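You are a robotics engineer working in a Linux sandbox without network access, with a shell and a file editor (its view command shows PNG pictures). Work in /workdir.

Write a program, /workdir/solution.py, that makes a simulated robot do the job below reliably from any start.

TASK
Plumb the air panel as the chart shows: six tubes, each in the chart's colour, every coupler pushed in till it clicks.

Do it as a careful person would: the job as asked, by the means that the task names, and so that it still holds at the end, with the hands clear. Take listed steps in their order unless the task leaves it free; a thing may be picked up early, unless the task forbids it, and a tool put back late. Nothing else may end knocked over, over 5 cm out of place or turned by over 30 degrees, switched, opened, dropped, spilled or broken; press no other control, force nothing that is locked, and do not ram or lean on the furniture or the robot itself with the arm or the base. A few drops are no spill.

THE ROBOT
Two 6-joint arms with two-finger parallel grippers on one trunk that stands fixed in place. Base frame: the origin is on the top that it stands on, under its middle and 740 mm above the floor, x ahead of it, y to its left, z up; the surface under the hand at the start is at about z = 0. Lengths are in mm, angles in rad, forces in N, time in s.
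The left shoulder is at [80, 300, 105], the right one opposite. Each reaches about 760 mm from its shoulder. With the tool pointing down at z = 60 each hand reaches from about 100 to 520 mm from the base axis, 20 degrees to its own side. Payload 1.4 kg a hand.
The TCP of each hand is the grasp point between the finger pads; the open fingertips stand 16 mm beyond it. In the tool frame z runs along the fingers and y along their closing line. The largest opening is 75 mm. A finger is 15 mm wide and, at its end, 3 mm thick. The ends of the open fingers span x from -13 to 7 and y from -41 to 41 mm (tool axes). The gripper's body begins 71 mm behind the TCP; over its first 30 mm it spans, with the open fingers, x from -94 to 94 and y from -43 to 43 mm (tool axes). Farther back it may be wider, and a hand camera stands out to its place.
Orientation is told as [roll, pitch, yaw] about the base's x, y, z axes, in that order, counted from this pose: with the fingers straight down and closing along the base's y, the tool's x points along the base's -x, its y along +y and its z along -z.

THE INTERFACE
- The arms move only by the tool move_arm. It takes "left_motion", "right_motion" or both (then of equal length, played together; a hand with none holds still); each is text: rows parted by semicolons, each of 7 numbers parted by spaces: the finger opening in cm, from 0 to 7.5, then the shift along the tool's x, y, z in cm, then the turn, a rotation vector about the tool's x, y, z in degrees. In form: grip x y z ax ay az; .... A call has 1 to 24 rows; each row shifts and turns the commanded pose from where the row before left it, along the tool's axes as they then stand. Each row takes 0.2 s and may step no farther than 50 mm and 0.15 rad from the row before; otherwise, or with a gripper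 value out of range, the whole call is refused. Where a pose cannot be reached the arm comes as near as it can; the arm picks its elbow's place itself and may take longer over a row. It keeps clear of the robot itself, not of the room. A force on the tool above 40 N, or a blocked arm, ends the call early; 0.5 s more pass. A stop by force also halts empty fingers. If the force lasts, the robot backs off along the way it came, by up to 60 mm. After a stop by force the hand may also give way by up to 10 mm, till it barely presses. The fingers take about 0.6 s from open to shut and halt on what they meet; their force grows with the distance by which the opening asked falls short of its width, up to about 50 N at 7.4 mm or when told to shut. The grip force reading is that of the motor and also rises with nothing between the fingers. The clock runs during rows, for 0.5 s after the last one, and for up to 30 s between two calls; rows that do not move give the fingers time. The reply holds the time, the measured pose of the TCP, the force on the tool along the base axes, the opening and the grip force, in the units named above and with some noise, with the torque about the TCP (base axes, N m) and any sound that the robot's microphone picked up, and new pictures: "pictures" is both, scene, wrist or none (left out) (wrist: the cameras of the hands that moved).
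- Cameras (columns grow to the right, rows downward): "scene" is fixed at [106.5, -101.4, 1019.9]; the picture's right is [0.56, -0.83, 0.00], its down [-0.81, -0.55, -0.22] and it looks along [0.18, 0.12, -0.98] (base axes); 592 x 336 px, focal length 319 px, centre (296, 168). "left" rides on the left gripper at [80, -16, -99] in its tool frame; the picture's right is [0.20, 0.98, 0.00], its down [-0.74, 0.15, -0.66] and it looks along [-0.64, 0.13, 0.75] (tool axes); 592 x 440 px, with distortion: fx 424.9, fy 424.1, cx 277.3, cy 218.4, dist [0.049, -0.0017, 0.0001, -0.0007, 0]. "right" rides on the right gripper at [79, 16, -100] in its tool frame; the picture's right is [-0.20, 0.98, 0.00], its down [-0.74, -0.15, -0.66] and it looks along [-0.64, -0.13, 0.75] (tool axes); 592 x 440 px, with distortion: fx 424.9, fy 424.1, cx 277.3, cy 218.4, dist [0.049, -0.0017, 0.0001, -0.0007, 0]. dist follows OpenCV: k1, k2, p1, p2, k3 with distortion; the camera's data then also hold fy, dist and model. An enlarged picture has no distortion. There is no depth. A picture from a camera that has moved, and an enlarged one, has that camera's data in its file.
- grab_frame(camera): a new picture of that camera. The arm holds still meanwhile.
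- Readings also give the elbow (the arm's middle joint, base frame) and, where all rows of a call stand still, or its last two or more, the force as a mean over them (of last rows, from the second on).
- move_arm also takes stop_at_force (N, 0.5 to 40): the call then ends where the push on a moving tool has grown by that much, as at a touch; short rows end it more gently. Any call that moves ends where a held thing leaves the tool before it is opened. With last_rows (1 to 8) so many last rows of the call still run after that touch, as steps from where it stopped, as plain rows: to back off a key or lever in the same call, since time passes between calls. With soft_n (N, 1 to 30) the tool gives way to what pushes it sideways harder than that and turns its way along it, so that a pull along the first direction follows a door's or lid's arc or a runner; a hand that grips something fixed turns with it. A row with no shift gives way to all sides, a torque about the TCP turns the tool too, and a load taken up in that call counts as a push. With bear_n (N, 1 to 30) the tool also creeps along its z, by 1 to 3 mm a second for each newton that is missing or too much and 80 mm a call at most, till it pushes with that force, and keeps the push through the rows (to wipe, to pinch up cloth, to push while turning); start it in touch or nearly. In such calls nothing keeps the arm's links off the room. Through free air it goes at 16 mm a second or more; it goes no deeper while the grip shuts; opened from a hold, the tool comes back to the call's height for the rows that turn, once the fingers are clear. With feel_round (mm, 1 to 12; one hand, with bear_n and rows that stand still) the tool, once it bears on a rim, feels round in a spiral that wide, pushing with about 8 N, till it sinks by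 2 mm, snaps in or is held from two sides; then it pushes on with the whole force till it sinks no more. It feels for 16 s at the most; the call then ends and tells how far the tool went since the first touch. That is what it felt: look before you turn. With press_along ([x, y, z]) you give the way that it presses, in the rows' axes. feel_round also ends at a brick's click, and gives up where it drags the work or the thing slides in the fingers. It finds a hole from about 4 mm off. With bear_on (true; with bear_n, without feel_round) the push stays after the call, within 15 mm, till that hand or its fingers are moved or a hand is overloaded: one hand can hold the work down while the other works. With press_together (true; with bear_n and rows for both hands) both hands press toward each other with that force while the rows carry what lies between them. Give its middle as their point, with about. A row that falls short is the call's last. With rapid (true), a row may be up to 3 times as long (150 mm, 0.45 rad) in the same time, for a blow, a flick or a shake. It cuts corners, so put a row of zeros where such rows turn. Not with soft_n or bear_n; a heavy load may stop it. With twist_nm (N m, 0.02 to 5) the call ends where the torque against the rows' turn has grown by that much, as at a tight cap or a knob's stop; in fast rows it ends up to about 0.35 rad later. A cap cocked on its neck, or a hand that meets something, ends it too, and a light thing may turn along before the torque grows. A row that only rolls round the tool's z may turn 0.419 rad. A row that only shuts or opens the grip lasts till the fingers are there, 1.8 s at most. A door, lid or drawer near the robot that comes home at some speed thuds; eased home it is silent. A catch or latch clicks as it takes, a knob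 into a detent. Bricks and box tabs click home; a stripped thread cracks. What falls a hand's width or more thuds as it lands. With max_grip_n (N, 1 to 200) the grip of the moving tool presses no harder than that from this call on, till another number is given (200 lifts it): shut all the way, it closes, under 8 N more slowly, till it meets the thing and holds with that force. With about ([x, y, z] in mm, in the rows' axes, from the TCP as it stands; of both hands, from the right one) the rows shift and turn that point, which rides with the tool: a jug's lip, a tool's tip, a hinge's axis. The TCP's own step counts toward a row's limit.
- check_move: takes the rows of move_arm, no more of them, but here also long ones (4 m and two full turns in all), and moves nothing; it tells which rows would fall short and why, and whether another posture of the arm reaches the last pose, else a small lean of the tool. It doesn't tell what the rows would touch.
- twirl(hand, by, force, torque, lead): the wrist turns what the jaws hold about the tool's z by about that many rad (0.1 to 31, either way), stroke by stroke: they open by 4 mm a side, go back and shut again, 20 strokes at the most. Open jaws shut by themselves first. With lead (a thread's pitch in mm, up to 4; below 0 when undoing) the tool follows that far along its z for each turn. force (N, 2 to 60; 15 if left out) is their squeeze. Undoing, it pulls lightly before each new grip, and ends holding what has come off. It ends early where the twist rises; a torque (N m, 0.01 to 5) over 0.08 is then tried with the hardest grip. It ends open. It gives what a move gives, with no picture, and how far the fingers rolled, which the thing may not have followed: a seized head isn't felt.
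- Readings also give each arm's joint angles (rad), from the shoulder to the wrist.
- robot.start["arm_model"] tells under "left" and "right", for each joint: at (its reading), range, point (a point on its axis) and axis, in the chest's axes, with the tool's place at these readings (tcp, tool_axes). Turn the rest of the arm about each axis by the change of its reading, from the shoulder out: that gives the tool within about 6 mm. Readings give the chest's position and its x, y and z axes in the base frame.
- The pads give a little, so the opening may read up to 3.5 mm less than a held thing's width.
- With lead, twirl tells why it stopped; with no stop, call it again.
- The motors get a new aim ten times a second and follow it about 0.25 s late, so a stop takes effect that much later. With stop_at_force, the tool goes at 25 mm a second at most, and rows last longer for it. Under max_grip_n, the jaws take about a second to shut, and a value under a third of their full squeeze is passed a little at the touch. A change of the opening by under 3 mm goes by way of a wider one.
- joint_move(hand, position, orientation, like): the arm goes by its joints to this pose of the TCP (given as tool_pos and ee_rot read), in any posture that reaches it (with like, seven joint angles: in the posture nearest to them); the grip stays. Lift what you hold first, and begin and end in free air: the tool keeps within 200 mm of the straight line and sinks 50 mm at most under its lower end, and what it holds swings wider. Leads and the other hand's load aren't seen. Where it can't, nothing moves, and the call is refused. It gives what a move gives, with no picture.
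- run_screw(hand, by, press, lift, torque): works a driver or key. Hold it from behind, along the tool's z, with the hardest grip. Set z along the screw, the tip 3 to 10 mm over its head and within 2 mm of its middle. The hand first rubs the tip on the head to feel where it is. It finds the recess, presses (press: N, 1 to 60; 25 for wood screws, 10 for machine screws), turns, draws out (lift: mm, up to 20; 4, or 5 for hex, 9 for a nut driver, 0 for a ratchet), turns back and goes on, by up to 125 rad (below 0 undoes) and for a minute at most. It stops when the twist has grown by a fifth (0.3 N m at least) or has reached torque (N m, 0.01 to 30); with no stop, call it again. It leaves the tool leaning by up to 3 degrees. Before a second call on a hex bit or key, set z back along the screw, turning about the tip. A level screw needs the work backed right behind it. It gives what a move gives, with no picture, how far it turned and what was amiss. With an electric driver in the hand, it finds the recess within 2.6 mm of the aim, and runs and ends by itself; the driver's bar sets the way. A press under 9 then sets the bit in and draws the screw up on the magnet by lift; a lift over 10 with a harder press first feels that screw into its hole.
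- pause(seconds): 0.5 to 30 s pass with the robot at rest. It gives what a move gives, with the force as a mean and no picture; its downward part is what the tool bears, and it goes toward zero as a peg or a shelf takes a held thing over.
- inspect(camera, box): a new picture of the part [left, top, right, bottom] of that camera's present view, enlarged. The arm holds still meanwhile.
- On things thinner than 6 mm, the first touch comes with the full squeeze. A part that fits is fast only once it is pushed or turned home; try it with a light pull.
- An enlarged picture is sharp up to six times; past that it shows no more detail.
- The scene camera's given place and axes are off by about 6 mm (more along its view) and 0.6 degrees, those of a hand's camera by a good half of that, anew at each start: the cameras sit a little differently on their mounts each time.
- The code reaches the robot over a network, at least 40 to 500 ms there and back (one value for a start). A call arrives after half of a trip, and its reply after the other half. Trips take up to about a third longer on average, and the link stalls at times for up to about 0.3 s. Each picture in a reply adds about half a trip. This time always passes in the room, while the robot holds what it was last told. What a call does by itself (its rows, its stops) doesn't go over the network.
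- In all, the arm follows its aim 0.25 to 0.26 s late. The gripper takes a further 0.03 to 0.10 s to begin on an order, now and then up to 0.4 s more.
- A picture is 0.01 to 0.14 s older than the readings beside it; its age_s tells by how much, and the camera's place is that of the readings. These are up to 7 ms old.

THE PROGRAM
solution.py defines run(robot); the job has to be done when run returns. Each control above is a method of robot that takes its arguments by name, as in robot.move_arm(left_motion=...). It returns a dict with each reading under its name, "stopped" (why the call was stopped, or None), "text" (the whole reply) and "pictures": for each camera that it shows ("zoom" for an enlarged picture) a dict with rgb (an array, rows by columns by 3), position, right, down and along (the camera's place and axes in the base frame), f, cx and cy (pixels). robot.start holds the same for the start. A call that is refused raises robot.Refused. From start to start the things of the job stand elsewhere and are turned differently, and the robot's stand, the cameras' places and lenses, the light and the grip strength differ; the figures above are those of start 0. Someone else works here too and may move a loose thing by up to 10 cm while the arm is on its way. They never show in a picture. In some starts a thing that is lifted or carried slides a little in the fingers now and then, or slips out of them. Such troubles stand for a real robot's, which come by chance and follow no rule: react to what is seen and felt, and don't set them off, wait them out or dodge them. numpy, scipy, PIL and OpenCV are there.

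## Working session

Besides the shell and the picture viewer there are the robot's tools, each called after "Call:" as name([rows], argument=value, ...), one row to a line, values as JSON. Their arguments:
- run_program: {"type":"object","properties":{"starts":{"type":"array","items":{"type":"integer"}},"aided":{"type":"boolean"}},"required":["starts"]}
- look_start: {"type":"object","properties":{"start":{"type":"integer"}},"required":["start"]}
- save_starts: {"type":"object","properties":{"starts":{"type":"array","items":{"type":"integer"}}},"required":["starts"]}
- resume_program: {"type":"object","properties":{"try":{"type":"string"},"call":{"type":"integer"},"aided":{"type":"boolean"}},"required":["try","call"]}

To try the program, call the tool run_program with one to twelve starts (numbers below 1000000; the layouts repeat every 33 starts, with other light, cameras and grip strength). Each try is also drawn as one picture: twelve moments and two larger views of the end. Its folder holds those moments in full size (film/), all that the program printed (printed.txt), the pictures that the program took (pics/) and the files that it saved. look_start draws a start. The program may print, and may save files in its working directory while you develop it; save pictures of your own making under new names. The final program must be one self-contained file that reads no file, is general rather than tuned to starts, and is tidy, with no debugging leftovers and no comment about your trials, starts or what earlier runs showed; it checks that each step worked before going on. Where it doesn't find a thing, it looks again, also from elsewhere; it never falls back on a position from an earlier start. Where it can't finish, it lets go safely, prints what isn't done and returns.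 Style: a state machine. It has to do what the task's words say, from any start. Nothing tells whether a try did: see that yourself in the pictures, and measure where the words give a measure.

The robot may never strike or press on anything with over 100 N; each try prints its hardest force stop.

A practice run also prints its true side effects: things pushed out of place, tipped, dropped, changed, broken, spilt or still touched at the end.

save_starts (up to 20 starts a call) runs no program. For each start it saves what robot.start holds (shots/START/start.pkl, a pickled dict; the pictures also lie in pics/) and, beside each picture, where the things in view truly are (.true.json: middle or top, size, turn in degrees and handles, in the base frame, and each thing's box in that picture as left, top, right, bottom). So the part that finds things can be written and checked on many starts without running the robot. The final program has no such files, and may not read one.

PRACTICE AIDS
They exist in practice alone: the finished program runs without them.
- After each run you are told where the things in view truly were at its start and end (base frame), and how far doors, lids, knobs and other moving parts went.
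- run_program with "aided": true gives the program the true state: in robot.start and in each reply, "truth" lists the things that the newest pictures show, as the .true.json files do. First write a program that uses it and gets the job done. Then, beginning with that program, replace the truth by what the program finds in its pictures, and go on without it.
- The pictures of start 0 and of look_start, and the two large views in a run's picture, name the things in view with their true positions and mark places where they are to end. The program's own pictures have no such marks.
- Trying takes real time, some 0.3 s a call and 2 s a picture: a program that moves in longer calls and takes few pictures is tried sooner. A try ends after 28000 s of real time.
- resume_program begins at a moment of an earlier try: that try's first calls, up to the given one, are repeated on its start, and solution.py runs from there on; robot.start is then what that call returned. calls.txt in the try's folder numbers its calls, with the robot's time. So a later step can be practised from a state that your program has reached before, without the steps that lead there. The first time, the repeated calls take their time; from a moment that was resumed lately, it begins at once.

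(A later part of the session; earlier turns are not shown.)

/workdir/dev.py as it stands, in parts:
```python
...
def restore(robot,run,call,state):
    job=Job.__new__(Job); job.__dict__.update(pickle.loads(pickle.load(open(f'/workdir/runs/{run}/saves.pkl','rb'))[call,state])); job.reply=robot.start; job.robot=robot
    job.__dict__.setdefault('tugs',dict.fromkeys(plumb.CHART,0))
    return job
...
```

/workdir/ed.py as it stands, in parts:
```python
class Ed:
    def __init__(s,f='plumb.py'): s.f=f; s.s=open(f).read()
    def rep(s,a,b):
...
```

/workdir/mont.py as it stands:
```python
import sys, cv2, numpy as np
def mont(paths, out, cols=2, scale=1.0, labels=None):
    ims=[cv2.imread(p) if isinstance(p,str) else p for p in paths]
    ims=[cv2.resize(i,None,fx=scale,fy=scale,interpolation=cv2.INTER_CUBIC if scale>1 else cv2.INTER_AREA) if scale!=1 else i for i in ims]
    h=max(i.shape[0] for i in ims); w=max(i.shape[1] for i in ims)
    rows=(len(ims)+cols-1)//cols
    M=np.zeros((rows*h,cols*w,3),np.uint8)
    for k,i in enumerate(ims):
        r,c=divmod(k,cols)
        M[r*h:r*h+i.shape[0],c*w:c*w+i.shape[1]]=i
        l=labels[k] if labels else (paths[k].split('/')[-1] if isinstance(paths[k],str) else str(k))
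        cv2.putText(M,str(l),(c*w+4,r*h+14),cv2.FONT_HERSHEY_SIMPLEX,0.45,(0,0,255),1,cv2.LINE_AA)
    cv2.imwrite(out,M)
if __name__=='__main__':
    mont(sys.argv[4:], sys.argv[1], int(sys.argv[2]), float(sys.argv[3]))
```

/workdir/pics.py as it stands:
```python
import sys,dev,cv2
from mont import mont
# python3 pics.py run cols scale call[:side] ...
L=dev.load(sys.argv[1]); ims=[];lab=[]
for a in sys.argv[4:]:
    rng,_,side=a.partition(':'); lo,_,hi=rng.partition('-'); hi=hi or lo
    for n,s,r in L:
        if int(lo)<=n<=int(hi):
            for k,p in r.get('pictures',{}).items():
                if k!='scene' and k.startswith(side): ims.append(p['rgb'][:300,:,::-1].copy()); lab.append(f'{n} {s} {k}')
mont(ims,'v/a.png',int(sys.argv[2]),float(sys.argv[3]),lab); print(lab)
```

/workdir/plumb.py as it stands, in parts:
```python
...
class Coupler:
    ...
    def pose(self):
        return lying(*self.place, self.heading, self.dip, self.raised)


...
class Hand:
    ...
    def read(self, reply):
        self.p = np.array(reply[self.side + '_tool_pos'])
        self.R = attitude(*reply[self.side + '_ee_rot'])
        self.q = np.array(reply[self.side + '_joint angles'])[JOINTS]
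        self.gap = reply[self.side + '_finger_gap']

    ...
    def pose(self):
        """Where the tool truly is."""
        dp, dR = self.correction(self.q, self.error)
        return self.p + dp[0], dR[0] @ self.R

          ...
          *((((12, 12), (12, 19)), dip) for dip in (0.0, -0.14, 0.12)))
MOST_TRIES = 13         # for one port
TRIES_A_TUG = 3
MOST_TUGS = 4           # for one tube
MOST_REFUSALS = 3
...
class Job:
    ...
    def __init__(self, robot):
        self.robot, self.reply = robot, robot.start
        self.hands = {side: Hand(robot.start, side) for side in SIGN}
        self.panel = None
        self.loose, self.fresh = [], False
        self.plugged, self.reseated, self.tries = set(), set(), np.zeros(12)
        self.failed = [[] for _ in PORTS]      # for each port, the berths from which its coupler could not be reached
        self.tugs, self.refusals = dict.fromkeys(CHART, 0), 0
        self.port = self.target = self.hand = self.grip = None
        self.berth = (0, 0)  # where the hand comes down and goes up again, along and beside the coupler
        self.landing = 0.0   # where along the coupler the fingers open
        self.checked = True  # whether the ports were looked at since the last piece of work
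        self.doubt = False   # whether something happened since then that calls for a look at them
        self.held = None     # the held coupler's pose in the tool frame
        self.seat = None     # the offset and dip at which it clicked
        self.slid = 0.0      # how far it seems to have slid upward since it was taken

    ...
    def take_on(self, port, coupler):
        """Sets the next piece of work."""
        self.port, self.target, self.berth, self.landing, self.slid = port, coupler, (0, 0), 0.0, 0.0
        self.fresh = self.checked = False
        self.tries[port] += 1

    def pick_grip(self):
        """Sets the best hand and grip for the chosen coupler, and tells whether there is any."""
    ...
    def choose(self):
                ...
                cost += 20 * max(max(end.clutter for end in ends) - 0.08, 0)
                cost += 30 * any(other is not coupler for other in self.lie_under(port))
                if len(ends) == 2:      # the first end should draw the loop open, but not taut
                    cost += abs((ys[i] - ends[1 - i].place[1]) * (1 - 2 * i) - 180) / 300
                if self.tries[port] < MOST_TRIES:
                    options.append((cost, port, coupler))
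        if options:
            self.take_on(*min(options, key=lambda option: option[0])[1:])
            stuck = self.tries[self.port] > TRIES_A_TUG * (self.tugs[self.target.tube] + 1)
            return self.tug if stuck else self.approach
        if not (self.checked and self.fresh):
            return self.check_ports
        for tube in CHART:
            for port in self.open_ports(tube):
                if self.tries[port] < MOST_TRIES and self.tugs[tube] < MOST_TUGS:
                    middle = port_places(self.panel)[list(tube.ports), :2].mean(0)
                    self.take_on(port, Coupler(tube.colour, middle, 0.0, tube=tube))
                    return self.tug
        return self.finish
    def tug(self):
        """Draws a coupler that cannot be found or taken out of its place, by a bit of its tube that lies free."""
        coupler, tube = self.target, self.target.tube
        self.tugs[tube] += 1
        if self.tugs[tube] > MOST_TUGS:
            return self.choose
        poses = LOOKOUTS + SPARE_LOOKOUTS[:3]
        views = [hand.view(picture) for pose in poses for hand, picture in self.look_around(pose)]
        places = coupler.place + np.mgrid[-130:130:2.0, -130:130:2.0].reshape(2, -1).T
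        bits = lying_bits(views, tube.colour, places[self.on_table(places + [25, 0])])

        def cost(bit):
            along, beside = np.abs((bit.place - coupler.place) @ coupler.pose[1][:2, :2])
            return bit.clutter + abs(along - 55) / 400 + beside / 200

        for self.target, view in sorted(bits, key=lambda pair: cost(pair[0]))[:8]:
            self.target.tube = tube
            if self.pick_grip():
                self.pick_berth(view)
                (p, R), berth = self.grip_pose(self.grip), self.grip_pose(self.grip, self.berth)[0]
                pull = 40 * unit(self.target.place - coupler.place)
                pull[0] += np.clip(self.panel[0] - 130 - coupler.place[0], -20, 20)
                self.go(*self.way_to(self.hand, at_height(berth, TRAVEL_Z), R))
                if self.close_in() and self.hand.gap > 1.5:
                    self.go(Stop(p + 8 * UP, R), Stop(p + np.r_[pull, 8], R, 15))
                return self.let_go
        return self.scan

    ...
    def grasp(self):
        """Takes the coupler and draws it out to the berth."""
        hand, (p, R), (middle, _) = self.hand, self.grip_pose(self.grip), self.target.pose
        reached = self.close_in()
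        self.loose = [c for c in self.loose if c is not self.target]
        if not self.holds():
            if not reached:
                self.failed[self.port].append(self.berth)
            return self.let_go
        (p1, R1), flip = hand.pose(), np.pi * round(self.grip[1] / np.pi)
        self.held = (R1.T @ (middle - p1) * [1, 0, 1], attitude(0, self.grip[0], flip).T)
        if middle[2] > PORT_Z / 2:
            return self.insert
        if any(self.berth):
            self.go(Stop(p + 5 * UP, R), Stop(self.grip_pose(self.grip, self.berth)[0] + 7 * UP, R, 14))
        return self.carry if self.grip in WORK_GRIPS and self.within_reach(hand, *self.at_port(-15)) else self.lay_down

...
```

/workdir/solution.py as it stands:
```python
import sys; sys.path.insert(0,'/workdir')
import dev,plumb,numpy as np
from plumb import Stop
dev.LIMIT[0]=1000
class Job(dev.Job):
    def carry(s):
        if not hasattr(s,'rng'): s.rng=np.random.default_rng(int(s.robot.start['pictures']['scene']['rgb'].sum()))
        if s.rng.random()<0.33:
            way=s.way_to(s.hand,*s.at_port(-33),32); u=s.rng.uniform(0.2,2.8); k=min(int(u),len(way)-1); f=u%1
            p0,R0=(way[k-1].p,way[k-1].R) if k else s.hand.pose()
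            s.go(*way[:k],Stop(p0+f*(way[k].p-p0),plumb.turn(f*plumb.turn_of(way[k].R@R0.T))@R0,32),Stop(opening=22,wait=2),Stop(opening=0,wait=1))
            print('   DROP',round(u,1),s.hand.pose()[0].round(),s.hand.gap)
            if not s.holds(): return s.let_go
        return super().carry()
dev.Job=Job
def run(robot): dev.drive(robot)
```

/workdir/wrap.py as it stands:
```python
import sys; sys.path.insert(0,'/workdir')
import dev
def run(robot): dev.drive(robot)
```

View /workdir/v/a.png

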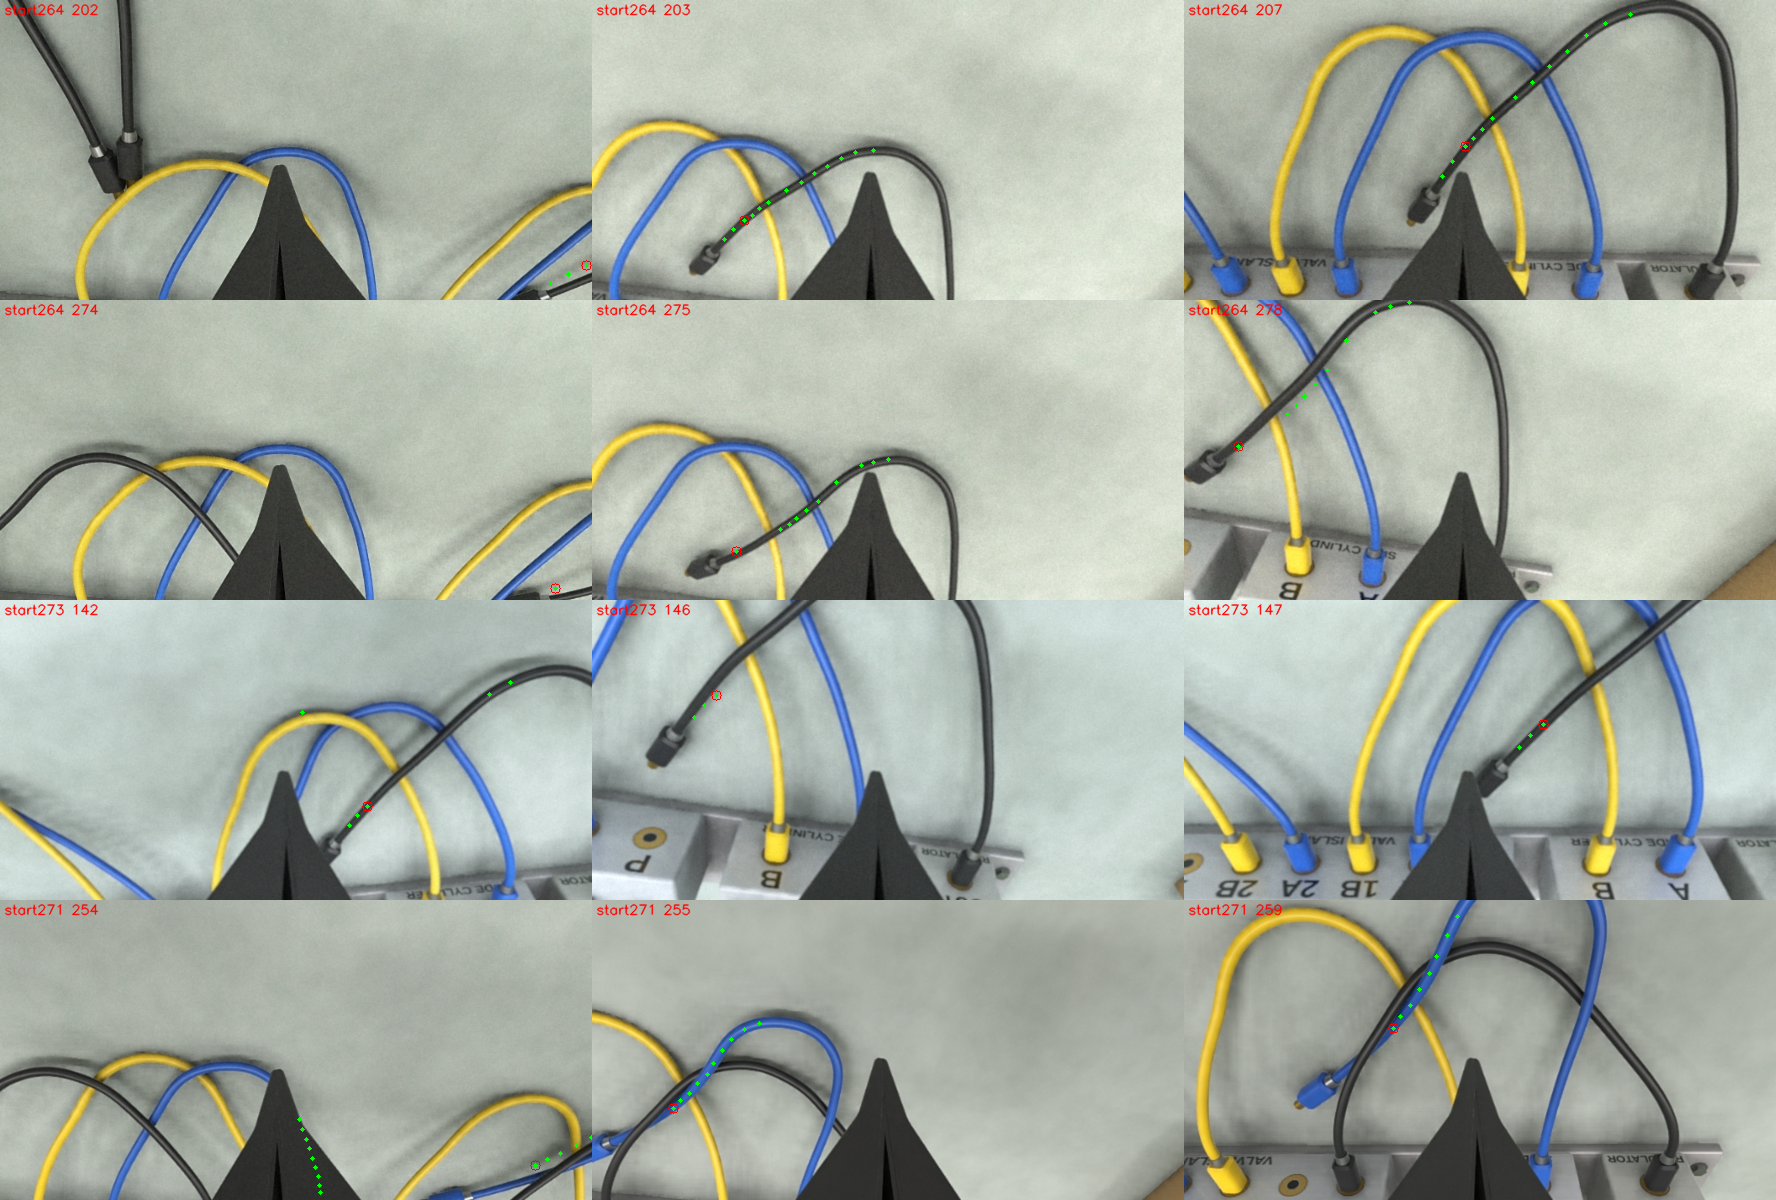

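```bash
cd /workdir && python3 - <<'E'
s=open('plumb.py').read()
def rep(a,b):
    global s
    assert s.count(a)==1,(a,s.count(a)); s=s.replace(a,b)
rep('''MOST_TRIES = 13         # for one port
TRIES_A_TUG = 3
''','''MOST_TRIES = 13         # for one port
MOST_MISSES = 3         # tries in a row that get no hold of a coupler, before its tube is tugged
''')
rep('''        self.plugged, self.reseated, self.tries = set(), set(), np.zeros(12)
''','''        self.plugged, self.reseated = set(), set()
        self.tries, self.misses = np.zeros(12), np.zeros(12)
''')
rep('''        self.tries[port] += 1
''','''        self.tries[port] += 1
        self.misses[port] += 1
''')
rep('''            stuck = self.tries[self.port] > TRIES_A_TUG * (self.tugs[self.target.tube] + 1)
            return self.tug if stuck else self.approach
''','''            return self.tug if self.misses[self.port] > MOST_MISSES else self.approach
''')
rep('''        self.tugs[tube] += 1
''','''        self.misses[self.port] = 0
        self.tugs[tube] += 1
''')
rep('''        (p1, R1), flip = hand.pose(), np.pi * round(self.grip[1] / np.pi)
''','''        self.misses[self.port] = 0
        (p1, R1), flip = hand.pose(), np.pi * round(self.grip[1] / np.pi)
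''')
open('plumb.py','w').write(s)
d=open('dev.py').read()
d=d.replace("    job.__dict__.setdefault('tugs'","    job.__dict__.setdefault('misses',np.zeros(12)); job.__dict__.setdefault('tugs'")
open('dev.py','w').write(d)
E
cp plumb.py plumb_v8.py; cp wrap.py solution.py; python3 -c "import dev"
```

```text
(no output)
```

Call:
run_program(starts=[301,297,302,304,306,311,314,315,316,319,324,326], aided=true)

```text
start 301: the program ran to its end; ended at 270 s after 140 calls; force stops 0; side effects: none; picture: runs/033_start301/film.png
truly, at the start (base frame, mm): black air tube middle [285.0, 282.0, 4.0]; black coupler middle [379.0, 335.0, 7.0], turned -77.0 degrees; black coupler middle [395.0, 273.0, 7.0], turned -76.0 degrees; blue air tube middle [237.0, 194.0, 4.0]; blue coupler middle [345.0, 220.0, 7.0], turned -92.0 degrees; blue coupler middle [338.0, 157.0, 7.0], turned -95.0 degrees; yellow air tube middle [227.0, -11.0, 4.0]; yellow coupler middle [334.0, 11.0, 7.0], turned -62.0 degrees; blue air tube middle [295.0, 23.0, 11.0]; blue coupler middle [394.0, 67.0, 7.0], turned -86.0 degrees; blue coupler middle [399.0, 3.0, 7.0], turned -86.0 degrees; yellow air tube middle [288.0, -232.0, 4.0]; yellow coupler middle [379.0, -172.0, 7.0], turned -73.0 degrees; yellow coupler middle [397.0, -233.0, 7.0], turned -73.0 degrees; black air tube middle [213.0, -304.0, 4.0]; black coupler middle [328.0, -291.0, 7.0], turned -94.0 degrees
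truly, at the end (base frame, mm): black air tube middle [344.0, 195.0, 27.0]; black coupler middle [435.0, 300.0, 40.0], turned -90.0 degrees; black coupler middle [435.0, 90.0, 40.0], turned -90.0 degrees; blue air tube middle [338.0, 134.0, 24.0]; blue coupler middle [435.0, 220.0, 40.0], turned -90.0 degrees; blue coupler middle [435.0, 50.0, 40.0], turned -90.0 degrees; yellow air tube middle [338.0, 90.0, 21.0]; yellow coupler middle [435.0, 170.0, 40.0], turned -90.0 degrees; yellow coupler middle [435.0, 10.0, 40.0], turned -90.0 degrees; blue air tube middle [337.0, -113.0, 27.0]; blue coupler middle [435.0, -30.0, 40.0], turned -90.0 degrees; blue coupler middle [435.0, -190.0, 40.0], turned -90.0 degrees; yellow air tube middle [339.0, -155.0, 22.0]; yellow coupler middle [435.0, -70.0, 40.0], turned -90.0 degrees; yellow coupler middle [435.0, -240.0, 40.0], turned -90.0 degrees; black air tube middle [343.0, -214.0, 29.0]
RESULT plugged 12 tries [1. 1. 1. 1. 1. 1. 1. 1. 1. 1. 1. 1.] calls 140 t 270.3 cpu 16

start 297: the program ran to its end; ended at 362 s after 207 calls; force stops 0; side effects: none; picture: runs/033_start297/film.png
truly, at the start (base frame, mm): black air tube middle [247.0, 371.0, 4.0]; black coupler middle [356.0, 369.0, 7.0], turned -108.0 degrees; black coupler middle [337.0, 308.0, 7.0], turned -108.0 degrees; blue air tube middle [179.0, 155.0, 6.0]; blue coupler middle [285.0, 186.0, 7.0], turned -90.0 degrees; blue coupler middle [281.0, 122.0, 8.0], turned -90.0 degrees; yellow air tube middle [272.0, 102.0, 4.0]; yellow coupler middle [380.0, 117.0, 7.0], turned -100.0 degrees; yellow coupler middle [370.0, 54.0, 7.0], turned -99.0 degrees; blue air tube middle [226.0, -80.0, 4.0]; blue coupler middle [328.0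, -41.0, 7.0], turned -86.0 degrees; blue coupler middle [333.0, -104.0, 7.0], turned -86.0 degrees; yellow air tube middle [271.0, -228.0, 7.0]; yellow coupler middle [368.0, -184.0, 7.0], turned -83.0 degrees; yellow coupler middle [376.0, -248.0, 7.0], turned -83.0 degrees; black air tube middle [201.0, -239.0, 4.0]
truly, at the end (base frame, mm): black air tube middle [344.0, 195.0, 27.0]; black coupler middle [435.0, 300.0, 40.0], turned -90.0 degrees; black coupler middle [435.0, 90.0, 40.0], turned -90.0 degrees; blue air tube middle [338.0, 135.0, 24.0]; blue coupler middle [435.0, 220.0, 40.0], turned -90.0 degrees; blue coupler middle [435.0, 50.0, 40.0], turned -90.0 degrees; yellow air tube middle [338.0, 91.0, 21.0]; yellow coupler middle [435.0, 170.0, 40.0], turned -90.0 degrees; yellow coupler middle [435.0, 10.0, 40.0], turned -90.0 degrees; blue air tube middle [338.0, -110.0, 21.0]; blue coupler middle [435.0, -30.0, 40.0], turned -90.0 degrees; blue coupler middle [435.0, -190.0, 40.0], turned -90.0 degrees; yellow air tube middle [340.0, -154.0, 23.0]; yellow coupler middle [435.0, -70.0, 40.0], turned -90.0 degrees; yellow coupler middle [435.0, -240.0, 40.0], turned -91.0 degrees; black air tube middle [344.0, -215.0, 27.0]
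RESULT plugged 12 tries [1.  1.  1.  1.  1.1 1.  1.  1.  2.  1.  1.  2. ] calls 207 t 361.6 cpu 33

start 302: the program ran to its end; ended at 268 s after 154 calls; force stops 0; side effects: none; picture: runs/033_start302/film.png
truly, at the start (base frame, mm): black air tube middle [275.0, 324.0, 4.0]; black coupler middle [371.0, 377.0, 7.0], turned -78.0 degrees; black coupler middle [384.0, 315.0, 7.0], turned -78.0 degrees; blue air tube middle [178.0, 112.0, 5.0]; blue coupler middle [286.0, 132.0, 7.0], turned -97.0 degrees; blue coupler middle [276.0, 68.0, 8.0], turned -96.0 degrees; yellow air tube middle [288.0, 68.0, 4.0]; yellow coupler middle [387.0, 115.0, 7.0], turned -82.0 degrees; yellow coupler middle [396.0, 51.0, 7.0], turned -82.0 degrees; blue air tube middle [289.0, -88.0, 4.0]; blue coupler middle [396.0, -65.0, 7.0], turned -95.0 degrees; blue coupler middle [391.0, -128.0, 7.0], turned -95.0 degrees; yellow air tube middle [215.0, -236.0, 4.0]; yellow coupler middle [278.0, -148.0, 7.0], turned -53.0 degrees; yellow coupler middle [317.0, -199.0, 7.0], turned -53.0 degrees; black air tube middle [287.0, -395.0, 4.0]
truly, at the end (base frame, mm): black air tube middle [344.0, 195.0, 26.0]; black coupler middle [435.0, 300.0, 40.0], turned -90.0 degrees; black coupler middle [435.0, 90.0, 40.0], turned -90.0 degrees; blue air tube middle [338.0, 135.0, 23.0]; blue coupler middle [435.0, 220.0, 39.0], turned -90.0 degrees; blue coupler middle [435.0, 50.0, 40.0], turned -90.0 degrees; yellow air tube middle [338.0, 90.0, 21.0]; yellow coupler middle [435.0, 170.0, 40.0], turned -90.0 degrees; yellow coupler middle [435.0, 10.0, 40.0], turned -90.0 degrees; blue air tube middle [340.0, -99.0, 22.0]; blue coupler middle [435.0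, -30.0, 40.0], turned -89.0 degrees; blue coupler middle [435.0, -190.0, 40.0], turned -89.0 degrees; yellow air tube middle [339.0, -156.0, 22.0]; yellow coupler middle [434.0, -70.0, 40.0], turned -89.0 degrees; yellow coupler middle [435.0, -240.0, 40.0], turned -90.0 degrees; black air tube middle [343.0, -214.0, 29.0]
RESULT plugged 12 tries [1.  1.1 1.  1.  1.  1.  1.  1.  1.  1.  1.  1. ] calls 154 t 268.2 cpu 22

start 304: the program ran to its end; ended at 284 s after 160 calls; force stops 0; side effects: none; picture: runs/033_start304/film.png
truly, at the start (base frame, mm): black air tube middle [264.0, 231.0, 7.0]; black coupler middle [331.0, 306.0, 7.0], turned -66.0 degrees; black coupler middle [379.0, 258.0, 8.0], turned -64.0 degrees; blue air tube middle [292.0, 197.0, 4.0]; blue coupler middle [404.0, 185.0, 7.0], turned -114.0 degrees; blue coupler middle [372.0, 127.0, 7.0], turned -108.0 degrees; yellow air tube middle [275.0, -91.0, 6.0]; yellow coupler middle [374.0, -58.0, 7.0], turned -90.0 degrees; yellow coupler middle [384.0, -121.0, 7.0], turned -92.0 degrees; blue air tube middle [270.0, -125.0, 4.0]; blue coupler middle [376.0, -90.0, 7.0], turned -89.0 degrees; blue coupler middle [373.0, -154.0, 7.0], turned -89.0 degrees; yellow air tube middle [259.0, -230.0, 4.0]; yellow coupler middle [368.0, -234.0, 7.0], turned -109.0 degrees; yellow coupler middle [347.0, -295.0, 7.0], turned -109.0 degrees; black air tube middle [256.0, -347.0, 4.0]
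truly, at the end (base frame, mm): black air tube middle [343.0, 144.0, 26.0]; black coupler middle [434.0, 250.0, 40.0], turned -89.0 degrees; black coupler middle [435.0, 40.0, 40.0], turned -90.0 degrees; blue air tube middle [338.0, 85.0, 23.0]; blue coupler middle [435.0, 170.0, 40.0], turned -90.0 degrees; yellow air tube middle [338.0, 39.0, 21.0]; yellow coupler middle [435.0, 120.0, 40.0], turned -90.0 degrees; blue air tube middle [338.0, -158.0, 21.0]; blue coupler middle [435.0, -80.0, 40.0], turned -90.0 degrees; blue coupler middle [435.0, -240.0, 40.0], turned -91.0 degrees; yellow air tube middle [339.0, -205.0, 23.0]; yellow coupler middle [435.0, -120.0, 40.0], turned -90.0 degrees; yellow coupler middle [435.0, -290.0, 40.0], turned -90.0 degrees; black air tube middle [344.0, -264.0, 26.0]; black coupler middle [435.0, -160.0, 40.0], turned -90.0 degrees; cable tie carton middle [380.0, 520.0, 33.0], turned -94.0 degrees
RESULT plugged 12 tries [1. 1. 1. 1. 1. 1. 1. 1. 1. 1. 1. 1.] calls 160 t 283.6 cpu 18

start 306: the program ran to its end; ended at 264 s after 153 calls; force stops 0; side effects: none; picture: runs/033_start306/film.png
truly, at the start (base frame, mm): black air tube middle [238.0, 340.0, 4.0]; black coupler middle [346.0, 356.0, 7.0], turned -99.0 degrees; black coupler middle [336.0, 292.0, 7.0], turned -99.0 degrees; blue air tube middle [234.0, 194.0, 4.0]; blue coupler middle [329.0, 247.0, 7.0], turned -78.0 degrees; blue coupler middle [343.0, 185.0, 7.0], turned -78.0 degrees; yellow air tube middle [253.0, 86.0, 4.0]; yellow coupler middle [360.0, 110.0, 7.0], turned -94.0 degrees; yellow coupler middle [355.0, 46.0, 7.0], turned -94.0 degrees; blue air tube middle [297.0, -12.0, 4.0]; blue coupler middle [404.0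, 11.0, 7.0], turned -95.0 degrees; blue coupler middle [398.0, -53.0, 7.0], turned -95.0 degrees; yellow air tube middle [174.0, -49.0, 5.0]; yellow coupler middle [277.0, -14.0, 8.0], turned -89.0 degrees; yellow coupler middle [281.0, -78.0, 7.0], turned -89.0 degrees; black air tube middle [290.0, -287.0, 4.0]
truly, at the end (base frame, mm): black air tube middle [344.0, 244.0, 27.0]; black coupler middle [435.0, 350.0, 40.0], turned -90.0 degrees; black coupler middle [435.0, 140.0, 40.0], turned -90.0 degrees; blue air tube middle [339.0, 184.0, 21.0]; blue coupler middle [435.0, 270.0, 40.0], turned -90.0 degrees; blue coupler middle [435.0, 100.0, 40.0], turned -90.0 degrees; yellow air tube middle [337.0, 140.0, 23.0]; yellow coupler middle [435.0, 220.0, 40.0], turned -90.0 degrees; yellow coupler middle [435.0, 60.0, 40.0], turned -90.0 degrees; blue air tube middle [343.0, -82.0, 22.0]; blue coupler middle [435.0, 20.0, 40.0], turned -89.0 degrees; blue coupler middle [435.0, -140.0, 40.0], turned -90.0 degrees; yellow air tube middle [338.0, -98.0, 22.0]; yellow coupler middle [435.0, -20.0, 39.0], turned -90.0 degrees; yellow coupler middle [433.0, -190.0, 39.0], turned -91.0 degrees; black air tube middle [343.0, -164.0, 27.0]
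RESULT plugged 12 tries [1.  1.  1.  1.  1.  1.  1.  1.  1.  1.  1.1 1. ] calls 153 t 263.5 cpu 20

start 311: the program ran to its end; ended at 276 s after 143 calls; force stops 0; side effects: none; picture: runs/033_start311/film.png
truly, at the start (base frame, mm): black air tube middle [244.0, 358.0, 4.0]; black coupler middle [352.0, 344.0, 7.0], turned -115.0 degrees; black coupler middle [326.0, 285.0, 7.0], turned -115.0 degrees; blue air tube middle [192.0, 143.0, 4.0]; blue coupler middle [292.0, 186.0, 7.0], turned -84.0 degrees; blue coupler middle [299.0, 123.0, 7.0], turned -84.0 degrees; yellow air tube middle [302.0, 82.0, 4.0]; yellow coupler middle [402.0, 133.0, 7.0], turned -87.0 degrees; yellow coupler middle [406.0, 69.0, 7.0], turned -87.0 degrees; blue air tube middle [261.0, -66.0, 4.0]; blue coupler middle [366.0, -36.0, 7.0], turned -91.0 degrees; blue coupler middle [365.0, -100.0, 7.0], turned -91.0 degrees; yellow air tube middle [238.0, -253.0, 4.0]; yellow coupler middle [311.0, -173.0, 7.0], turned -59.0 degrees; yellow coupler middle [344.0, -228.0, 7.0], turned -59.0 degrees; black air tube middle [294.0, -256.0, 11.0]
truly, at the end (base frame, mm): black air tube middle [344.0, 195.0, 26.0]; black coupler middle [435.0, 300.0, 40.0], turned -90.0 degrees; black coupler middle [435.0, 90.0, 40.0], turned -90.0 degrees; blue air tube middle [339.0, 135.0, 23.0]; blue coupler middle [435.0, 220.0, 40.0], turned -90.0 degrees; blue coupler middle [435.0, 50.0, 40.0], turned -90.0 degrees; yellow air tube middle [338.0, 83.0, 21.0]; yellow coupler middle [435.0, 170.0, 40.0], turned -90.0 degrees; yellow coupler middle [435.0, 10.0, 40.0], turned -90.0 degrees; blue air tube middle [338.0, -110.0, 21.0]; blue coupler middle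 [435.0, -30.0, 40.0], turned -90.0 degrees; blue coupler middle [435.0, -190.0, 40.0], turned -90.0 degrees; yellow air tube middle [338.0, -155.0, 24.0]; yellow coupler middle [435.0, -70.0, 40.0], turned -90.0 degrees; yellow coupler middle [435.0, -240.0, 40.0], turned -90.0 degrees; black air tube middle [344.0, -214.0, 30.0]
RESULT plugged 12 tries [1. 1. 1. 1. 1. 1. 1. 1. 1. 1. 1. 1.] calls 143 t 276.1 cpu 17

start 314: the program ran to its end; ended at 452 s after 239 calls; force stops 0; side effects: none; picture: runs/033_start314/film.png
truly, at the start (base frame, mm): black air tube middle [275.0, 234.0, 4.0]; black coupler middle [346.0, 316.0, 7.0], turned -57.0 degrees; black coupler middle [381.0, 263.0, 7.0], turned -59.0 degrees; blue air tube middle [224.0, 144.0, 6.0]; blue coupler middle [313.0, 195.0, 7.0], turned -80.0 degrees; blue coupler middle [337.0, 144.0, 7.0], turned -77.0 degrees; yellow air tube middle [298.0, 69.0, 4.0]; yellow coupler middle [405.0, 91.0, 7.0], turned -95.0 degrees; yellow coupler middle [399.0, 28.0, 7.0], turned -95.0 degrees; blue air tube middle [282.0, -102.0, 4.0]; blue coupler middle [387.0, -71.0, 7.0], turned -90.0 degrees; blue coupler middle [387.0, -135.0, 7.0], turned -90.0 degrees; yellow air tube middle [220.0, -129.0, 6.0]; yellow coupler middle [322.0, -89.0, 7.0], turned -86.0 degrees; yellow coupler middle [326.0, -153.0, 7.0], turned -87.0 degrees; black air tube middle [293.0, -288.0, 4.0]
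truly, at the end (base frame, mm): black air tube middle [344.0, 195.0, 28.0]; black coupler middle [435.0, 300.0, 40.0], turned -90.0 degrees; black coupler middle [435.0, 90.0, 40.0], turned -90.0 degrees; blue air tube middle [339.0, 135.0, 21.0]; blue coupler middle [435.0, 220.0, 40.0], turned -90.0 degrees; blue coupler middle [435.0, 50.0, 39.0], turned -90.0 degrees; yellow air tube middle [337.0, 91.0, 23.0]; yellow coupler middle [435.0, 170.0, 40.0], turned -90.0 degrees; yellow coupler middle [435.0, 10.0, 40.0], turned -90.0 degrees; blue air tube middle [356.0, -148.0, 22.0]; blue coupler middle [435.0, -31.0, 40.0], turned -88.0 degrees; blue coupler middle [435.0, -190.0, 40.0], turned -90.0 degrees; yellow air tube middle [339.0, -153.0, 22.0]; yellow coupler middle [435.0, -70.0, 40.0], turned -90.0 degrees; yellow coupler middle [435.0, -240.0, 40.0], turned -91.0 degrees; black air tube middle [343.0, -214.0, 28.0]
RESULT plugged 12 tries [1. 1. 1. 1. 1. 1. 1. 4. 1. 1. 2. 1.] calls 239 t 451.7 cpu 33

start 315: the program ran to its end; ended at 284 s after 155 calls; force stops 0; side effects: none; picture: runs/033_start315/film.png
truly, at the start (base frame, mm): black air tube middle [185.0, 249.0, 5.0]; black coupler middle [258.0, 331.0, 7.0], turned -59.0 degrees; black coupler middle [290.0, 275.0, 8.0], turned -58.0 degrees; blue air tube middle [237.0, 226.0, 6.0]; blue coupler middle [346.0, 218.0, 7.0], turned -111.0 degrees; blue coupler middle [322.0, 159.0, 7.0], turned -111.0 degrees; yellow air tube middle [282.0, 20.0, 4.0]; yellow coupler middle [370.0, 85.0, 7.0], turned -71.0 degrees; yellow coupler middle [391.0, 25.0, 7.0], turned -71.0 degrees; blue air tube middle [283.0, -100.0, 4.0]; blue coupler middle [373.0,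 -38.0, 7.0], turned -72.0 degrees; blue coupler middle [392.0, -99.0, 7.0], turned -72.0 degrees; yellow air tube middle [215.0, -197.0, 4.0]; yellow coupler middle [310.0, -143.0, 7.0], turned -77.0 degrees; yellow coupler middle [324.0, -205.0, 7.0], turned -77.0 degrees; black air tube middle [190.0, -361.0, 4.0]
truly, at the end (base frame, mm): black air tube middle [345.0, 194.0, 24.0]; black coupler middle [435.0, 300.0, 40.0], turned -90.0 degrees; black coupler middle [435.0, 90.0, 40.0], turned -90.0 degrees; blue air tube middle [338.0, 135.0, 24.0]; blue coupler middle [435.0, 220.0, 40.0], turned -90.0 degrees; blue coupler middle [435.0, 50.0, 40.0], turned -90.0 degrees; yellow air tube middle [338.0, 89.0, 21.0]; yellow coupler middle [435.0, 170.0, 40.0], turned -90.0 degrees; yellow coupler middle [435.0, 10.0, 40.0], turned -90.0 degrees; blue air tube middle [337.0, -110.0, 23.0]; blue coupler middle [435.0, -30.0, 40.0], turned -90.0 degrees; blue coupler middle [435.0, -190.0, 40.0], turned -90.0 degrees; yellow air tube middle [339.0, -154.0, 21.0]; yellow coupler middle [435.0, -70.0, 39.0], turned -90.0 degrees; yellow coupler middle [435.0, -240.0, 40.0], turned -90.0 degrees; black air tube middle [344.0, -213.0, 26.0]
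RESULT plugged 12 tries [1.  1.  1.  1.1 1.  1.  1.  1.  1.  1.  1.  1. ] calls 155 t 283.8 cpu 19

start 316: the program ran to its end; ended at 381 s after 184 calls; force stops 0; side effects: none; picture: runs/033_start316/film.png
truly, at the start (base frame, mm): black air tube middle [241.0, 263.0, 5.0]; black coupler middle [316.0, 343.0, 7.0], turned -60.0 degrees; black coupler middle [346.0, 287.0, 7.0], turned -61.0 degrees; blue air tube middle [252.0, 205.0, 6.0]; blue coupler middle [356.0, 238.0, 8.0], turned -89.0 degrees; blue coupler middle [356.0, 175.0, 7.0], turned -89.0 degrees; yellow air tube middle [225.0, 53.0, 6.0]; yellow coupler middle [331.0, 77.0, 7.0], turned -95.0 degrees; yellow coupler middle [326.0, 13.0, 8.0], turned -94.0 degrees; blue air tube middle [303.0, -10.0, 4.0]; blue coupler middle [409.0, 18.0, 7.0], turned -92.0 degrees; blue coupler middle [406.0, -46.0, 7.0], turned -92.0 degrees; yellow air tube middle [274.0, -168.0, 4.0]; yellow coupler middle [380.0, -140.0, 7.0], turned -93.0 degrees; yellow coupler middle [377.0, -204.0, 7.0], turned -93.0 degrees; black air tube middle [297.0, -333.0, 4.0]
truly, at the end (base frame, mm): black air tube middle [346.0, 190.0, 37.0]; black coupler middle [435.0, 300.0, 40.0], turned -89.0 degrees; black coupler middle [435.0, 90.0, 40.0], turned -91.0 degrees; blue air tube middle [352.0, 127.0, 31.0]; blue coupler middle [435.0, 220.0, 40.0], turned -90.0 degrees; blue coupler middle [435.0, 50.0, 40.0], turned -90.0 degrees; yellow air tube middle [338.0, 89.0, 21.0]; yellow coupler middle [435.0, 170.0, 40.0], turned -90.0 degrees; yellow coupler middle [435.0, 10.0, 40.0], turned -90.0 degrees; blue air tube middle [337.0, -110.0, 23.0]; blue coupler middle [435.0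, -30.0, 40.0], turned -90.0 degrees; blue coupler middle [435.0, -190.0, 40.0], turned -91.0 degrees; yellow air tube middle [339.0, -154.0, 22.0]; yellow coupler middle [435.0, -70.0, 40.0], turned -90.0 degrees; yellow coupler middle [435.0, -240.0, 40.0], turned -90.0 degrees; black air tube middle [344.0, -214.0, 27.0]
RESULT plugged 12 tries [1.  1.  1.  1.1 1.  2.  1.  1.  1.  1.  1.  1. ] calls 184 t 380.8 cpu 25

start 319: the program ran to its end; ended at 264 s after 144 calls; force stops 0; side effects: none; picture: runs/033_start319/film.png
truly, at the start (base frame, mm): black air tube middle [233.0, 302.0, 4.0]; black coupler middle [342.0, 309.0, 7.0], turned -103.0 degrees; black coupler middle [327.0, 246.0, 7.0], turned -103.0 degrees; blue air tube middle [214.0, 102.0, 6.0]; blue coupler middle [274.0, 182.0, 7.0], turned -64.0 degrees; blue coupler middle [332.0, 128.0, 7.0], turned -63.0 degrees; yellow air tube middle [231.0, 74.0, 6.0]; yellow coupler middle [345.0, 51.0, 7.0], turned -112.0 degrees; yellow coupler middle [305.0, 11.0, 7.0], turned -107.0 degrees; blue air tube middle [267.0, -85.0, 4.0]; blue coupler middle [369.0, -46.0, 7.0], turned -86.0 degrees; blue coupler middle [373.0, -110.0, 7.0], turned -86.0 degrees; yellow air tube middle [150.0, -91.0, 5.0]; yellow coupler middle [258.0, -84.0, 8.0], turned -104.0 degrees; yellow coupler middle [245.0, -146.0, 7.0], turned -104.0 degrees; black air tube middle [276.0, -321.0, 4.0]
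truly, at the end (base frame, mm): black air tube middle [344.0, 195.0, 27.0]; black coupler middle [435.0, 300.0, 40.0], turned -90.0 degrees; black coupler middle [435.0, 90.0, 40.0], turned -90.0 degrees; blue air tube middle [338.0, 135.0, 23.0]; blue coupler middle [435.0, 220.0, 40.0], turned -90.0 degrees; blue coupler middle [435.0, 50.0, 40.0], turned -90.0 degrees; yellow air tube middle [338.0, 90.0, 21.0]; yellow coupler middle [435.0, 170.0, 40.0], turned -90.0 degrees; yellow coupler middle [435.0, 10.0, 40.0], turned -90.0 degrees; blue air tube middle [338.0, -110.0, 21.0]; blue coupler middle [435.0, -30.0, 40.0], turned -90.0 degrees; blue coupler middle [435.0, -190.0, 40.0], turned -90.0 degrees; yellow air tube middle [339.0, -155.0, 24.0]; yellow coupler middle [435.0, -70.0, 40.0], turned -90.0 degrees; yellow coupler middle [435.0, -240.0, 40.0], turned -90.0 degrees; black air tube middle [344.0, -214.0, 27.0]
RESULT plugged 12 tries [1. 1. 1. 1. 1. 1. 1. 1. 1. 1. 1. 1.] calls 144 t 264.2 cpu 17

start 324: the program ran to its end; ended at 594 s after 319 calls; force stops 1, the hardest at 40 N; side effects: none; picture: runs/033_start324/film.png
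truly, at the start (base frame, mm): black air tube middle [243.0, 454.0, 4.0]; black coupler middle [351.0, 436.0, 7.0], turned -117.0 degrees; black coupler middle [322.0, 379.0, 7.0], turned -117.0 degrees; blue air tube middle [280.0, 235.0, 4.0]; blue coupler middle [378.0, 282.0, 7.0], turned -82.0 degrees; blue coupler middle [387.0, 218.0, 7.0], turned -82.0 degrees; yellow air tube middle [247.0, 108.0, 6.0]; yellow coupler middle [346.0, 163.0, 7.0], turned -73.0 degrees; yellow coupler middle [349.0, 105.0, 7.0], turned -73.0 degrees; blue air tube middle [253.0, 38.0, 6.0]; blue coupler middle [356.0, 63.0, 7.0], turned -95.0 degrees; blue coupler middle [359.0, 0.0, 7.0], turned -96.0 degrees; yellow air tube middle [209.0, -132.0, 4.0]; yellow coupler middle [302.0, -76.0, 7.0], turned -76.0 degrees; yellow coupler middle [318.0, -138.0, 7.0], turned -76.0 degrees; black air tube middle [255.0, -212.0, 4.0]
truly, at the end (base frame, mm): black air tube middle [344.0, 295.0, 26.0]; black coupler middle [435.0, 400.0, 40.0], turned -90.0 degrees; black coupler middle [435.0, 190.0, 40.0], turned -90.0 degrees; blue air tube middle [339.0, 235.0, 21.0]; blue coupler middle [435.0, 320.0, 40.0], turned -90.0 degrees; blue coupler middle [434.0, 150.0, 39.0], turned -90.0 degrees; yellow air tube middle [337.0, 186.0, 23.0]; yellow coupler middle [435.0, 270.0, 39.0], turned -89.0 degrees; yellow coupler middle [433.0, 110.0, 40.0], turned -91.0 degrees; blue air tube middle [324.0, 88.0, 18.0]; blue coupler middle [422.0, 76.0, 11.0], turned -123.0 degrees; blue coupler middle [394.0, -9.0, 10.0], turned -120.0 degrees; yellow air tube middle [339.0, -50.0, 19.0]; yellow coupler middle [434.0, 30.0, 39.0], turned -90.0 degrees; yellow coupler middle [433.0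, -140.0, 40.0], turned -90.0 degrees; black air tube middle [344.0, -115.0, 26.0]
RESULT plugged 10 tries [ 1.   1.   1.   1.   1.   1.  13.   1.   1.  13.1  2.   1. ] calls 319 t 593.4 cpu 62

start 326: the program ran to its end; ended at 285 s after 154 calls; force stops 0; side effects: none; picture: runs/033_start326/film.png
truly, at the start (base frame, mm): black air tube middle [188.0, 189.0, 5.0]; black coupler middle [277.0, 267.0, 8.0], turned -62.0 degrees; black coupler middle [297.0, 172.0, 7.0], turned -78.0 degrees; blue air tube middle [291.0, 252.0, 4.0]; blue coupler middle [398.0, 230.0, 7.0], turned -119.0 degrees; blue coupler middle [366.0, 174.0, 7.0], turned -117.0 degrees; yellow air tube middle [262.0, 112.0, 4.0]; yellow coupler middle [377.0, 109.0, 7.0], turned -119.0 degrees; yellow coupler middle [345.0, 54.0, 7.0], turned -119.0 degrees; blue air tube middle [266.0, -42.0, 4.0]; blue coupler middle [374.0, -24.0, 7.0], turned -97.0 degrees; blue coupler middle [366.0, -87.0, 7.0], turned -97.0 degrees; yellow air tube middle [221.0, -210.0, 4.0]; yellow coupler middle [326.0, -182.0, 7.0], turned -92.0 degrees; yellow coupler middle [324.0, -246.0, 7.0], turned -92.0 degrees; black air tube middle [282.0, -398.0, 4.0]
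truly, at the end (base frame, mm): black air tube middle [344.0, 195.0, 23.0]; black coupler middle [434.0, 300.0, 40.0], turned -90.0 degrees; black coupler middle [435.0, 90.0, 40.0], turned -90.0 degrees; blue air tube middle [338.0, 135.0, 24.0]; blue coupler middle [435.0, 220.0, 40.0], turned -90.0 degrees; blue coupler middle [435.0, 50.0, 40.0], turned -90.0 degrees; yellow air tube middle [339.0, 79.0, 20.0]; yellow coupler middle [435.0, 170.0, 40.0], turned -90.0 degrees; yellow coupler middle [435.0, 10.0, 39.0], turned -91.0 degrees; blue air tube middle [338.0, -110.0, 21.0]; blue coupler middle [435.0, -30.0, 40.0], turned -90.0 degrees; blue coupler middle [435.0, -190.0, 40.0], turned -90.0 degrees; yellow air tube middle [339.0, -155.0, 23.0]; yellow coupler middle [435.0, -70.0, 40.0], turned -90.0 degrees; yellow coupler middle [435.0, -240.0, 40.0], turned -90.0 degrees; black air tube middle [344.0, -214.0, 26.0]
RESULT plugged 12 tries [1.  1.  1.  1.1 1.  1.  1.  1.  1.  1.  1.  1. ] calls 154 t 285.1 cpu 19
```

```bash
cd /workdir && ALL=1 python3 brief.py 033_start324 | sed -E 's/( stock [^s]*)+( stock [^s]*)$/\2/; s/ [al][lr][0-9]+,-?[0-9]+\/-?[0-9]+(\([0-9.,]+\))?//g' | cut -c1-330 | grep -v "let_go$" | head -48
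```

```text
===== 033_start324
[0 t=0] survey stock ul380,278/6 ul388,215/6 ur356,62/-4 ur359,-1/-4
[7 t=12] SIDE B H348,159/16 G z0.6 g12.8 s0.0 P14:17,0,2 snap OK
[18 t=35] 1B H386,91/-29 H385,90/-30 G z0.7 g12.8 s0.5 P14:14,1,1 snap OK
[29 t=54] END A H337,16/-47(1.0,0.0)
[32 t=59] scan stock ul379,278/6 ul387,214/6 ur385,44/-62 ur337,19/-46
[35 t=66] END A H336,11/-49 G z1.5 g13.0 s0.0 P14:14,-1,-1 P19:15,-2,0 P19, -0.14:17,-2,0 P19, 0.12:11,-2,-2 P14:7,-2,5 P19:8,-3,5 P19, -0.14:14,-1,1 P19, 0.12:11,-3,0
[53 t=102] lay_down
[55 t=104] let_go shake 12.8 [320. -95. 95.]
[57 t=110] scan stock ul379,278/6 ul388,214/6 ur432,84/-73(0.78,0.07) ur320,-69/-63
[60 t=117] 2A
[60 t=117] tug TUG [392. 211.] 5 0.05  (0, -14) True 13.0
[74 t=141] scan stock ul377,277/-2 ul362,244/7(0.64,0.29) ur429,76/-78 ur319,-70/-66
[77 t=148] 2A
[77 t=148] tug TUG [304. -15.] -68 0.0 (-0.47, 0.4) (-14, 7) True 0.0
[90 t=171] scan stock ul377,277/-2 ul362,244/5(0.76,0.26) ur432,77/-76 ur308,-79/-68
[93 t=179] END A H305,-84/-71dip13 G z-1. g13.1 s-4.0 P14:14,-1,0 P19:15,-2,0 P19, -0.14:18,-1,2 P19, 0.12:11,-3,0 P14:14,-1,0 P19:16,-2,0 P19, -0.14:18,-1,2 P19, 0.12:12,-3,0
[111 t=216] lay_down
[114 t=221] scan stock ul378,277/-2 ul362,245/8(0.91,0.11) ur433,82/-74(0.77,0.08) ur311,-87/-59
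[117 t=228] 2A
[117 t=228] tug TUG [396. 96.] -26 0.14 (-0.47, 0.4) (-7, -21) True 0.0
[131 t=251] scan stock ul378,277/-2 ul362,245/8(0.90,0.13) ur434,88/-70(0.76,0.08) ur307,-88/-63
[134 t=258] END A H306,-95/-65dip6 G z0.4 g13.0 s-2.0 P14:16,-1,0 P19:17,-2,0 P19, -0.14:18,-1,2 P19, 0.12:13,-2,0 P14:10,-1,6 P19:12,-1,6 P19, -0.14:17,-1,2 P19, 0.12:13,-2,0
[152 t=293] lay_down
[155 t=299] scan stock ul378,277/-2 ul363,244/6(0.66,0.31) ur432,87/-76(0.76,0.08) ur318,-69/-62
[158 t=306] 2A
[158 t=306] tug >> call 170 stopped in row 6 (right hand): the force on the tool passed its limit at 40 N (the readings are from after the stop); the commanded pose  TUG [310. -29.] -68 0.0 (-0.47, 0.4) (-28, 7) True 0.0
[171 t=330] scan stock ul377,277/-2 ul362,244/5(0.75,0.26) ur434,87/-77(0.77,0.07) ur288,-84/-70
[174 t=338] 2B H311,-52/14 G(7,0,2) z2.4 g12.8 s-0.5 P14:18,-3,-1 P19:20,-4,0 P19, -0.14:21,-4,1 snap OK
[188 t=361] END B H327,-140/-61 H324,-146/-60 G z2.2 g13.0 s0.0 P14:15,-1,0 P19:16,-1,0 P19, -0.14:18,-1,1 P19, 0.12:12,-1,0 P14:8,-1,5 P19:10,-1,3 P19, -0.14:17,0,3 P19, 0.12:12,-2,0
[209 t=398] lay_down
[212 t=404] scan stock ul377,277/-2 ul362,245/12(0.61,0.20) ur426,77/-72(0.75,0.14) ur399,0/-53
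[215 t=411] END B H334,-152/-55 G z1.8 g12.8 s-0.5 P14:15,-1,0 P19:16,-1,0 P19, -0.14:19,-1,2 snap OK
[227 t=434] 1A H362,246/11(0.49,0.31) none~ H363,246/11(0.78,0.2)~ G(0,-21,0) z2. g12.8 s-1.0 P14:16,1,0 snap OK
[243 t=459] SIDE A H380,276/24 H381,277/26(0.91,0.23) G(-7,14,0) z1.9 g12.8 s-0.5 P14:15,-1,1 snap OK
[256 t=479] END A H392,-15/-32(0.54,0.1)(-0.47,0.4)dip9 H397,-15/-32(0.68,0.0)(-0.47,0.4)dip14~
[261 t=486] scan stock ur428,72/-71(0.78,0.13) ur397,-10/-58
[264 t=493] 2A
[264 t=493] tug
[264 t=493] END A H394,-15/-33(0.72,0.07)(-0.47,0.4)dip17 H393,-12/-27(0.76,0.02)(-0.6,0.4)dip20
[268 t=499] tug
[268 t=499] P H323,375/-26(0.93,0.0) G z-0. g12.8 s0.5 P14:14,1,1 snap OK
[279 t=521] OUT H355,411/59 H355,412/63(0.9,0.0) G z-0.1 g12.8 s0.0 P14:14,-1,1 snap OK
[290 t=543] IN H348,-270/-12(0.95,0.0) G z1.5 g13.0 s0.5 P14:15,0,0 snap OK
[301 t=562] 2A
[301 t=562] tug
[301 t=562] END A
[301 t=562] tug
```

```bash
cd /workdir && grep -E "push|approach|right|held" runs/033_start324/log.txt | sed -n 1,40p | cut -c1-150 | sed 's/  */ /g'; python3 pics.py 033_start324 3 1.0 30-34:right 39-42:right 57-60:left| tail -1
```

```text
right 20 [-0.5 0.44 -1.8 2.63 -0.29 -0.72 0.11 0.04 0.93] [-0.67 -0.24 -3.62] rms 0.57
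[7 t=12] approach SIDE B
 held [-8.1 -0. 16.8] slid 0.0
 push (12, 14) [17.2 -0.5 2.2] [-10.6, 0.8, -0.9] snap
[18 t=35] approach 1B
 held [-6.8 0. 16.3] slid 0.5
 push (12, 14) [14.6 1.8 1.4] [-17.4, 0.7, -0.3] snap
[29 t=54] approach END A
[35 t=66] approach END A
 held [-4.8 0. 16.3] slid 0.0
 push (12, 14) [14.3 -1.8 -1.6] [-19.7, -0.7, -0.7] 
 push (12, 19) [15.4 -2.5 -0.9] [-24.8, -0.8, -1.7] 
 push (12, 19, -0.14) [17.3 -2.1 0.5] [-16.9, 0.0, 1.6] 
 push (12, 19, 0.12) [11. -2.7 -2.4] [-27.8, -1.7, -1.8] 
 push (12, 14) [ 7.2 -2.7 5.4] [-19.0, 0.0, 1.6] 
 push (12, 19) [ 8.7 -3.4 5.9] [-24.1, -1.0, 2.7] 
 push (12, 19, -0.14) [14.5 -1.7 1.2] [-14.8, 0.2, -6.0] 
 push (12, 19, 0.12) [11.6 -3. -0.5] [-23.1, 2.0, -6.4] 
[60 t=117] approach 2A
[77 t=148] approach 2A
[93 t=179] approach END A
 held [-6.2 0. 14.6] slid -4.0
 push (12, 14) [14.1 -1.5 -0.2] [-17.7, -1.8, -3.4] 
 push (12, 19) [15.4 -2.5 0.4] [-23.1, -0.8, -3.7] 
 push (12, 19, -0.14) [18.3 -1.8 2.4] [-14.5, 0.9, -2.6] 
 push (12, 19, 0.12) [11.4 -3. 0.1] [-25.2, -2.1, -6.0] 
 push (12, 14) [14.7 -1.7 0.7] [-10.2, 4.3, -3.4] 
 push (12, 19) [16.1 -2.8 0.7] [-22.2, 3.6, 0.6] 
 push (12, 19, -0.14) [18.3 -1.6 2.2] [-17.9, -0.9, -1.6] 
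 push (12, 19, 0.12) [12.1 -3.1 -0.4] [-24.4, 1.2, -0.3] 
[117 t=228] approach 2A
[134 t=258] approach END A
 held [-7.2 0. 16. ] slid -2.0
 push (12, 14) [16.2 -1.5 -0. ] [-16.5, -0.9, -3.4] 
 push (12, 19) [17.5 -2.3 0.5] [-21.5, 3.1, 0.4] 
 push (12, 19, -0.14) [18.9 -1.6 2.1] [-13.9, 0.8, 0.5] 
 push (12, 19, 0.12) [13.1 -2.5 -0.8] [-18.1, 3.0, 3.1] 
 push (12, 14) [10.7 -1. 6.8] [-18.2, 0.5, 3.4] 
 push (12, 19) [12.3 -1.8 6.7] [-23.1, -0.7, 6.7] 
 push (12, 19, -0.14) [17.9 -1.7 2.8] [-14.7, 0.7, -4.4] 
['32 approach right', '33 scan right', '34 scan right', '41 carry right', '58 scan left', '59 scan left', '60 scan left']
```

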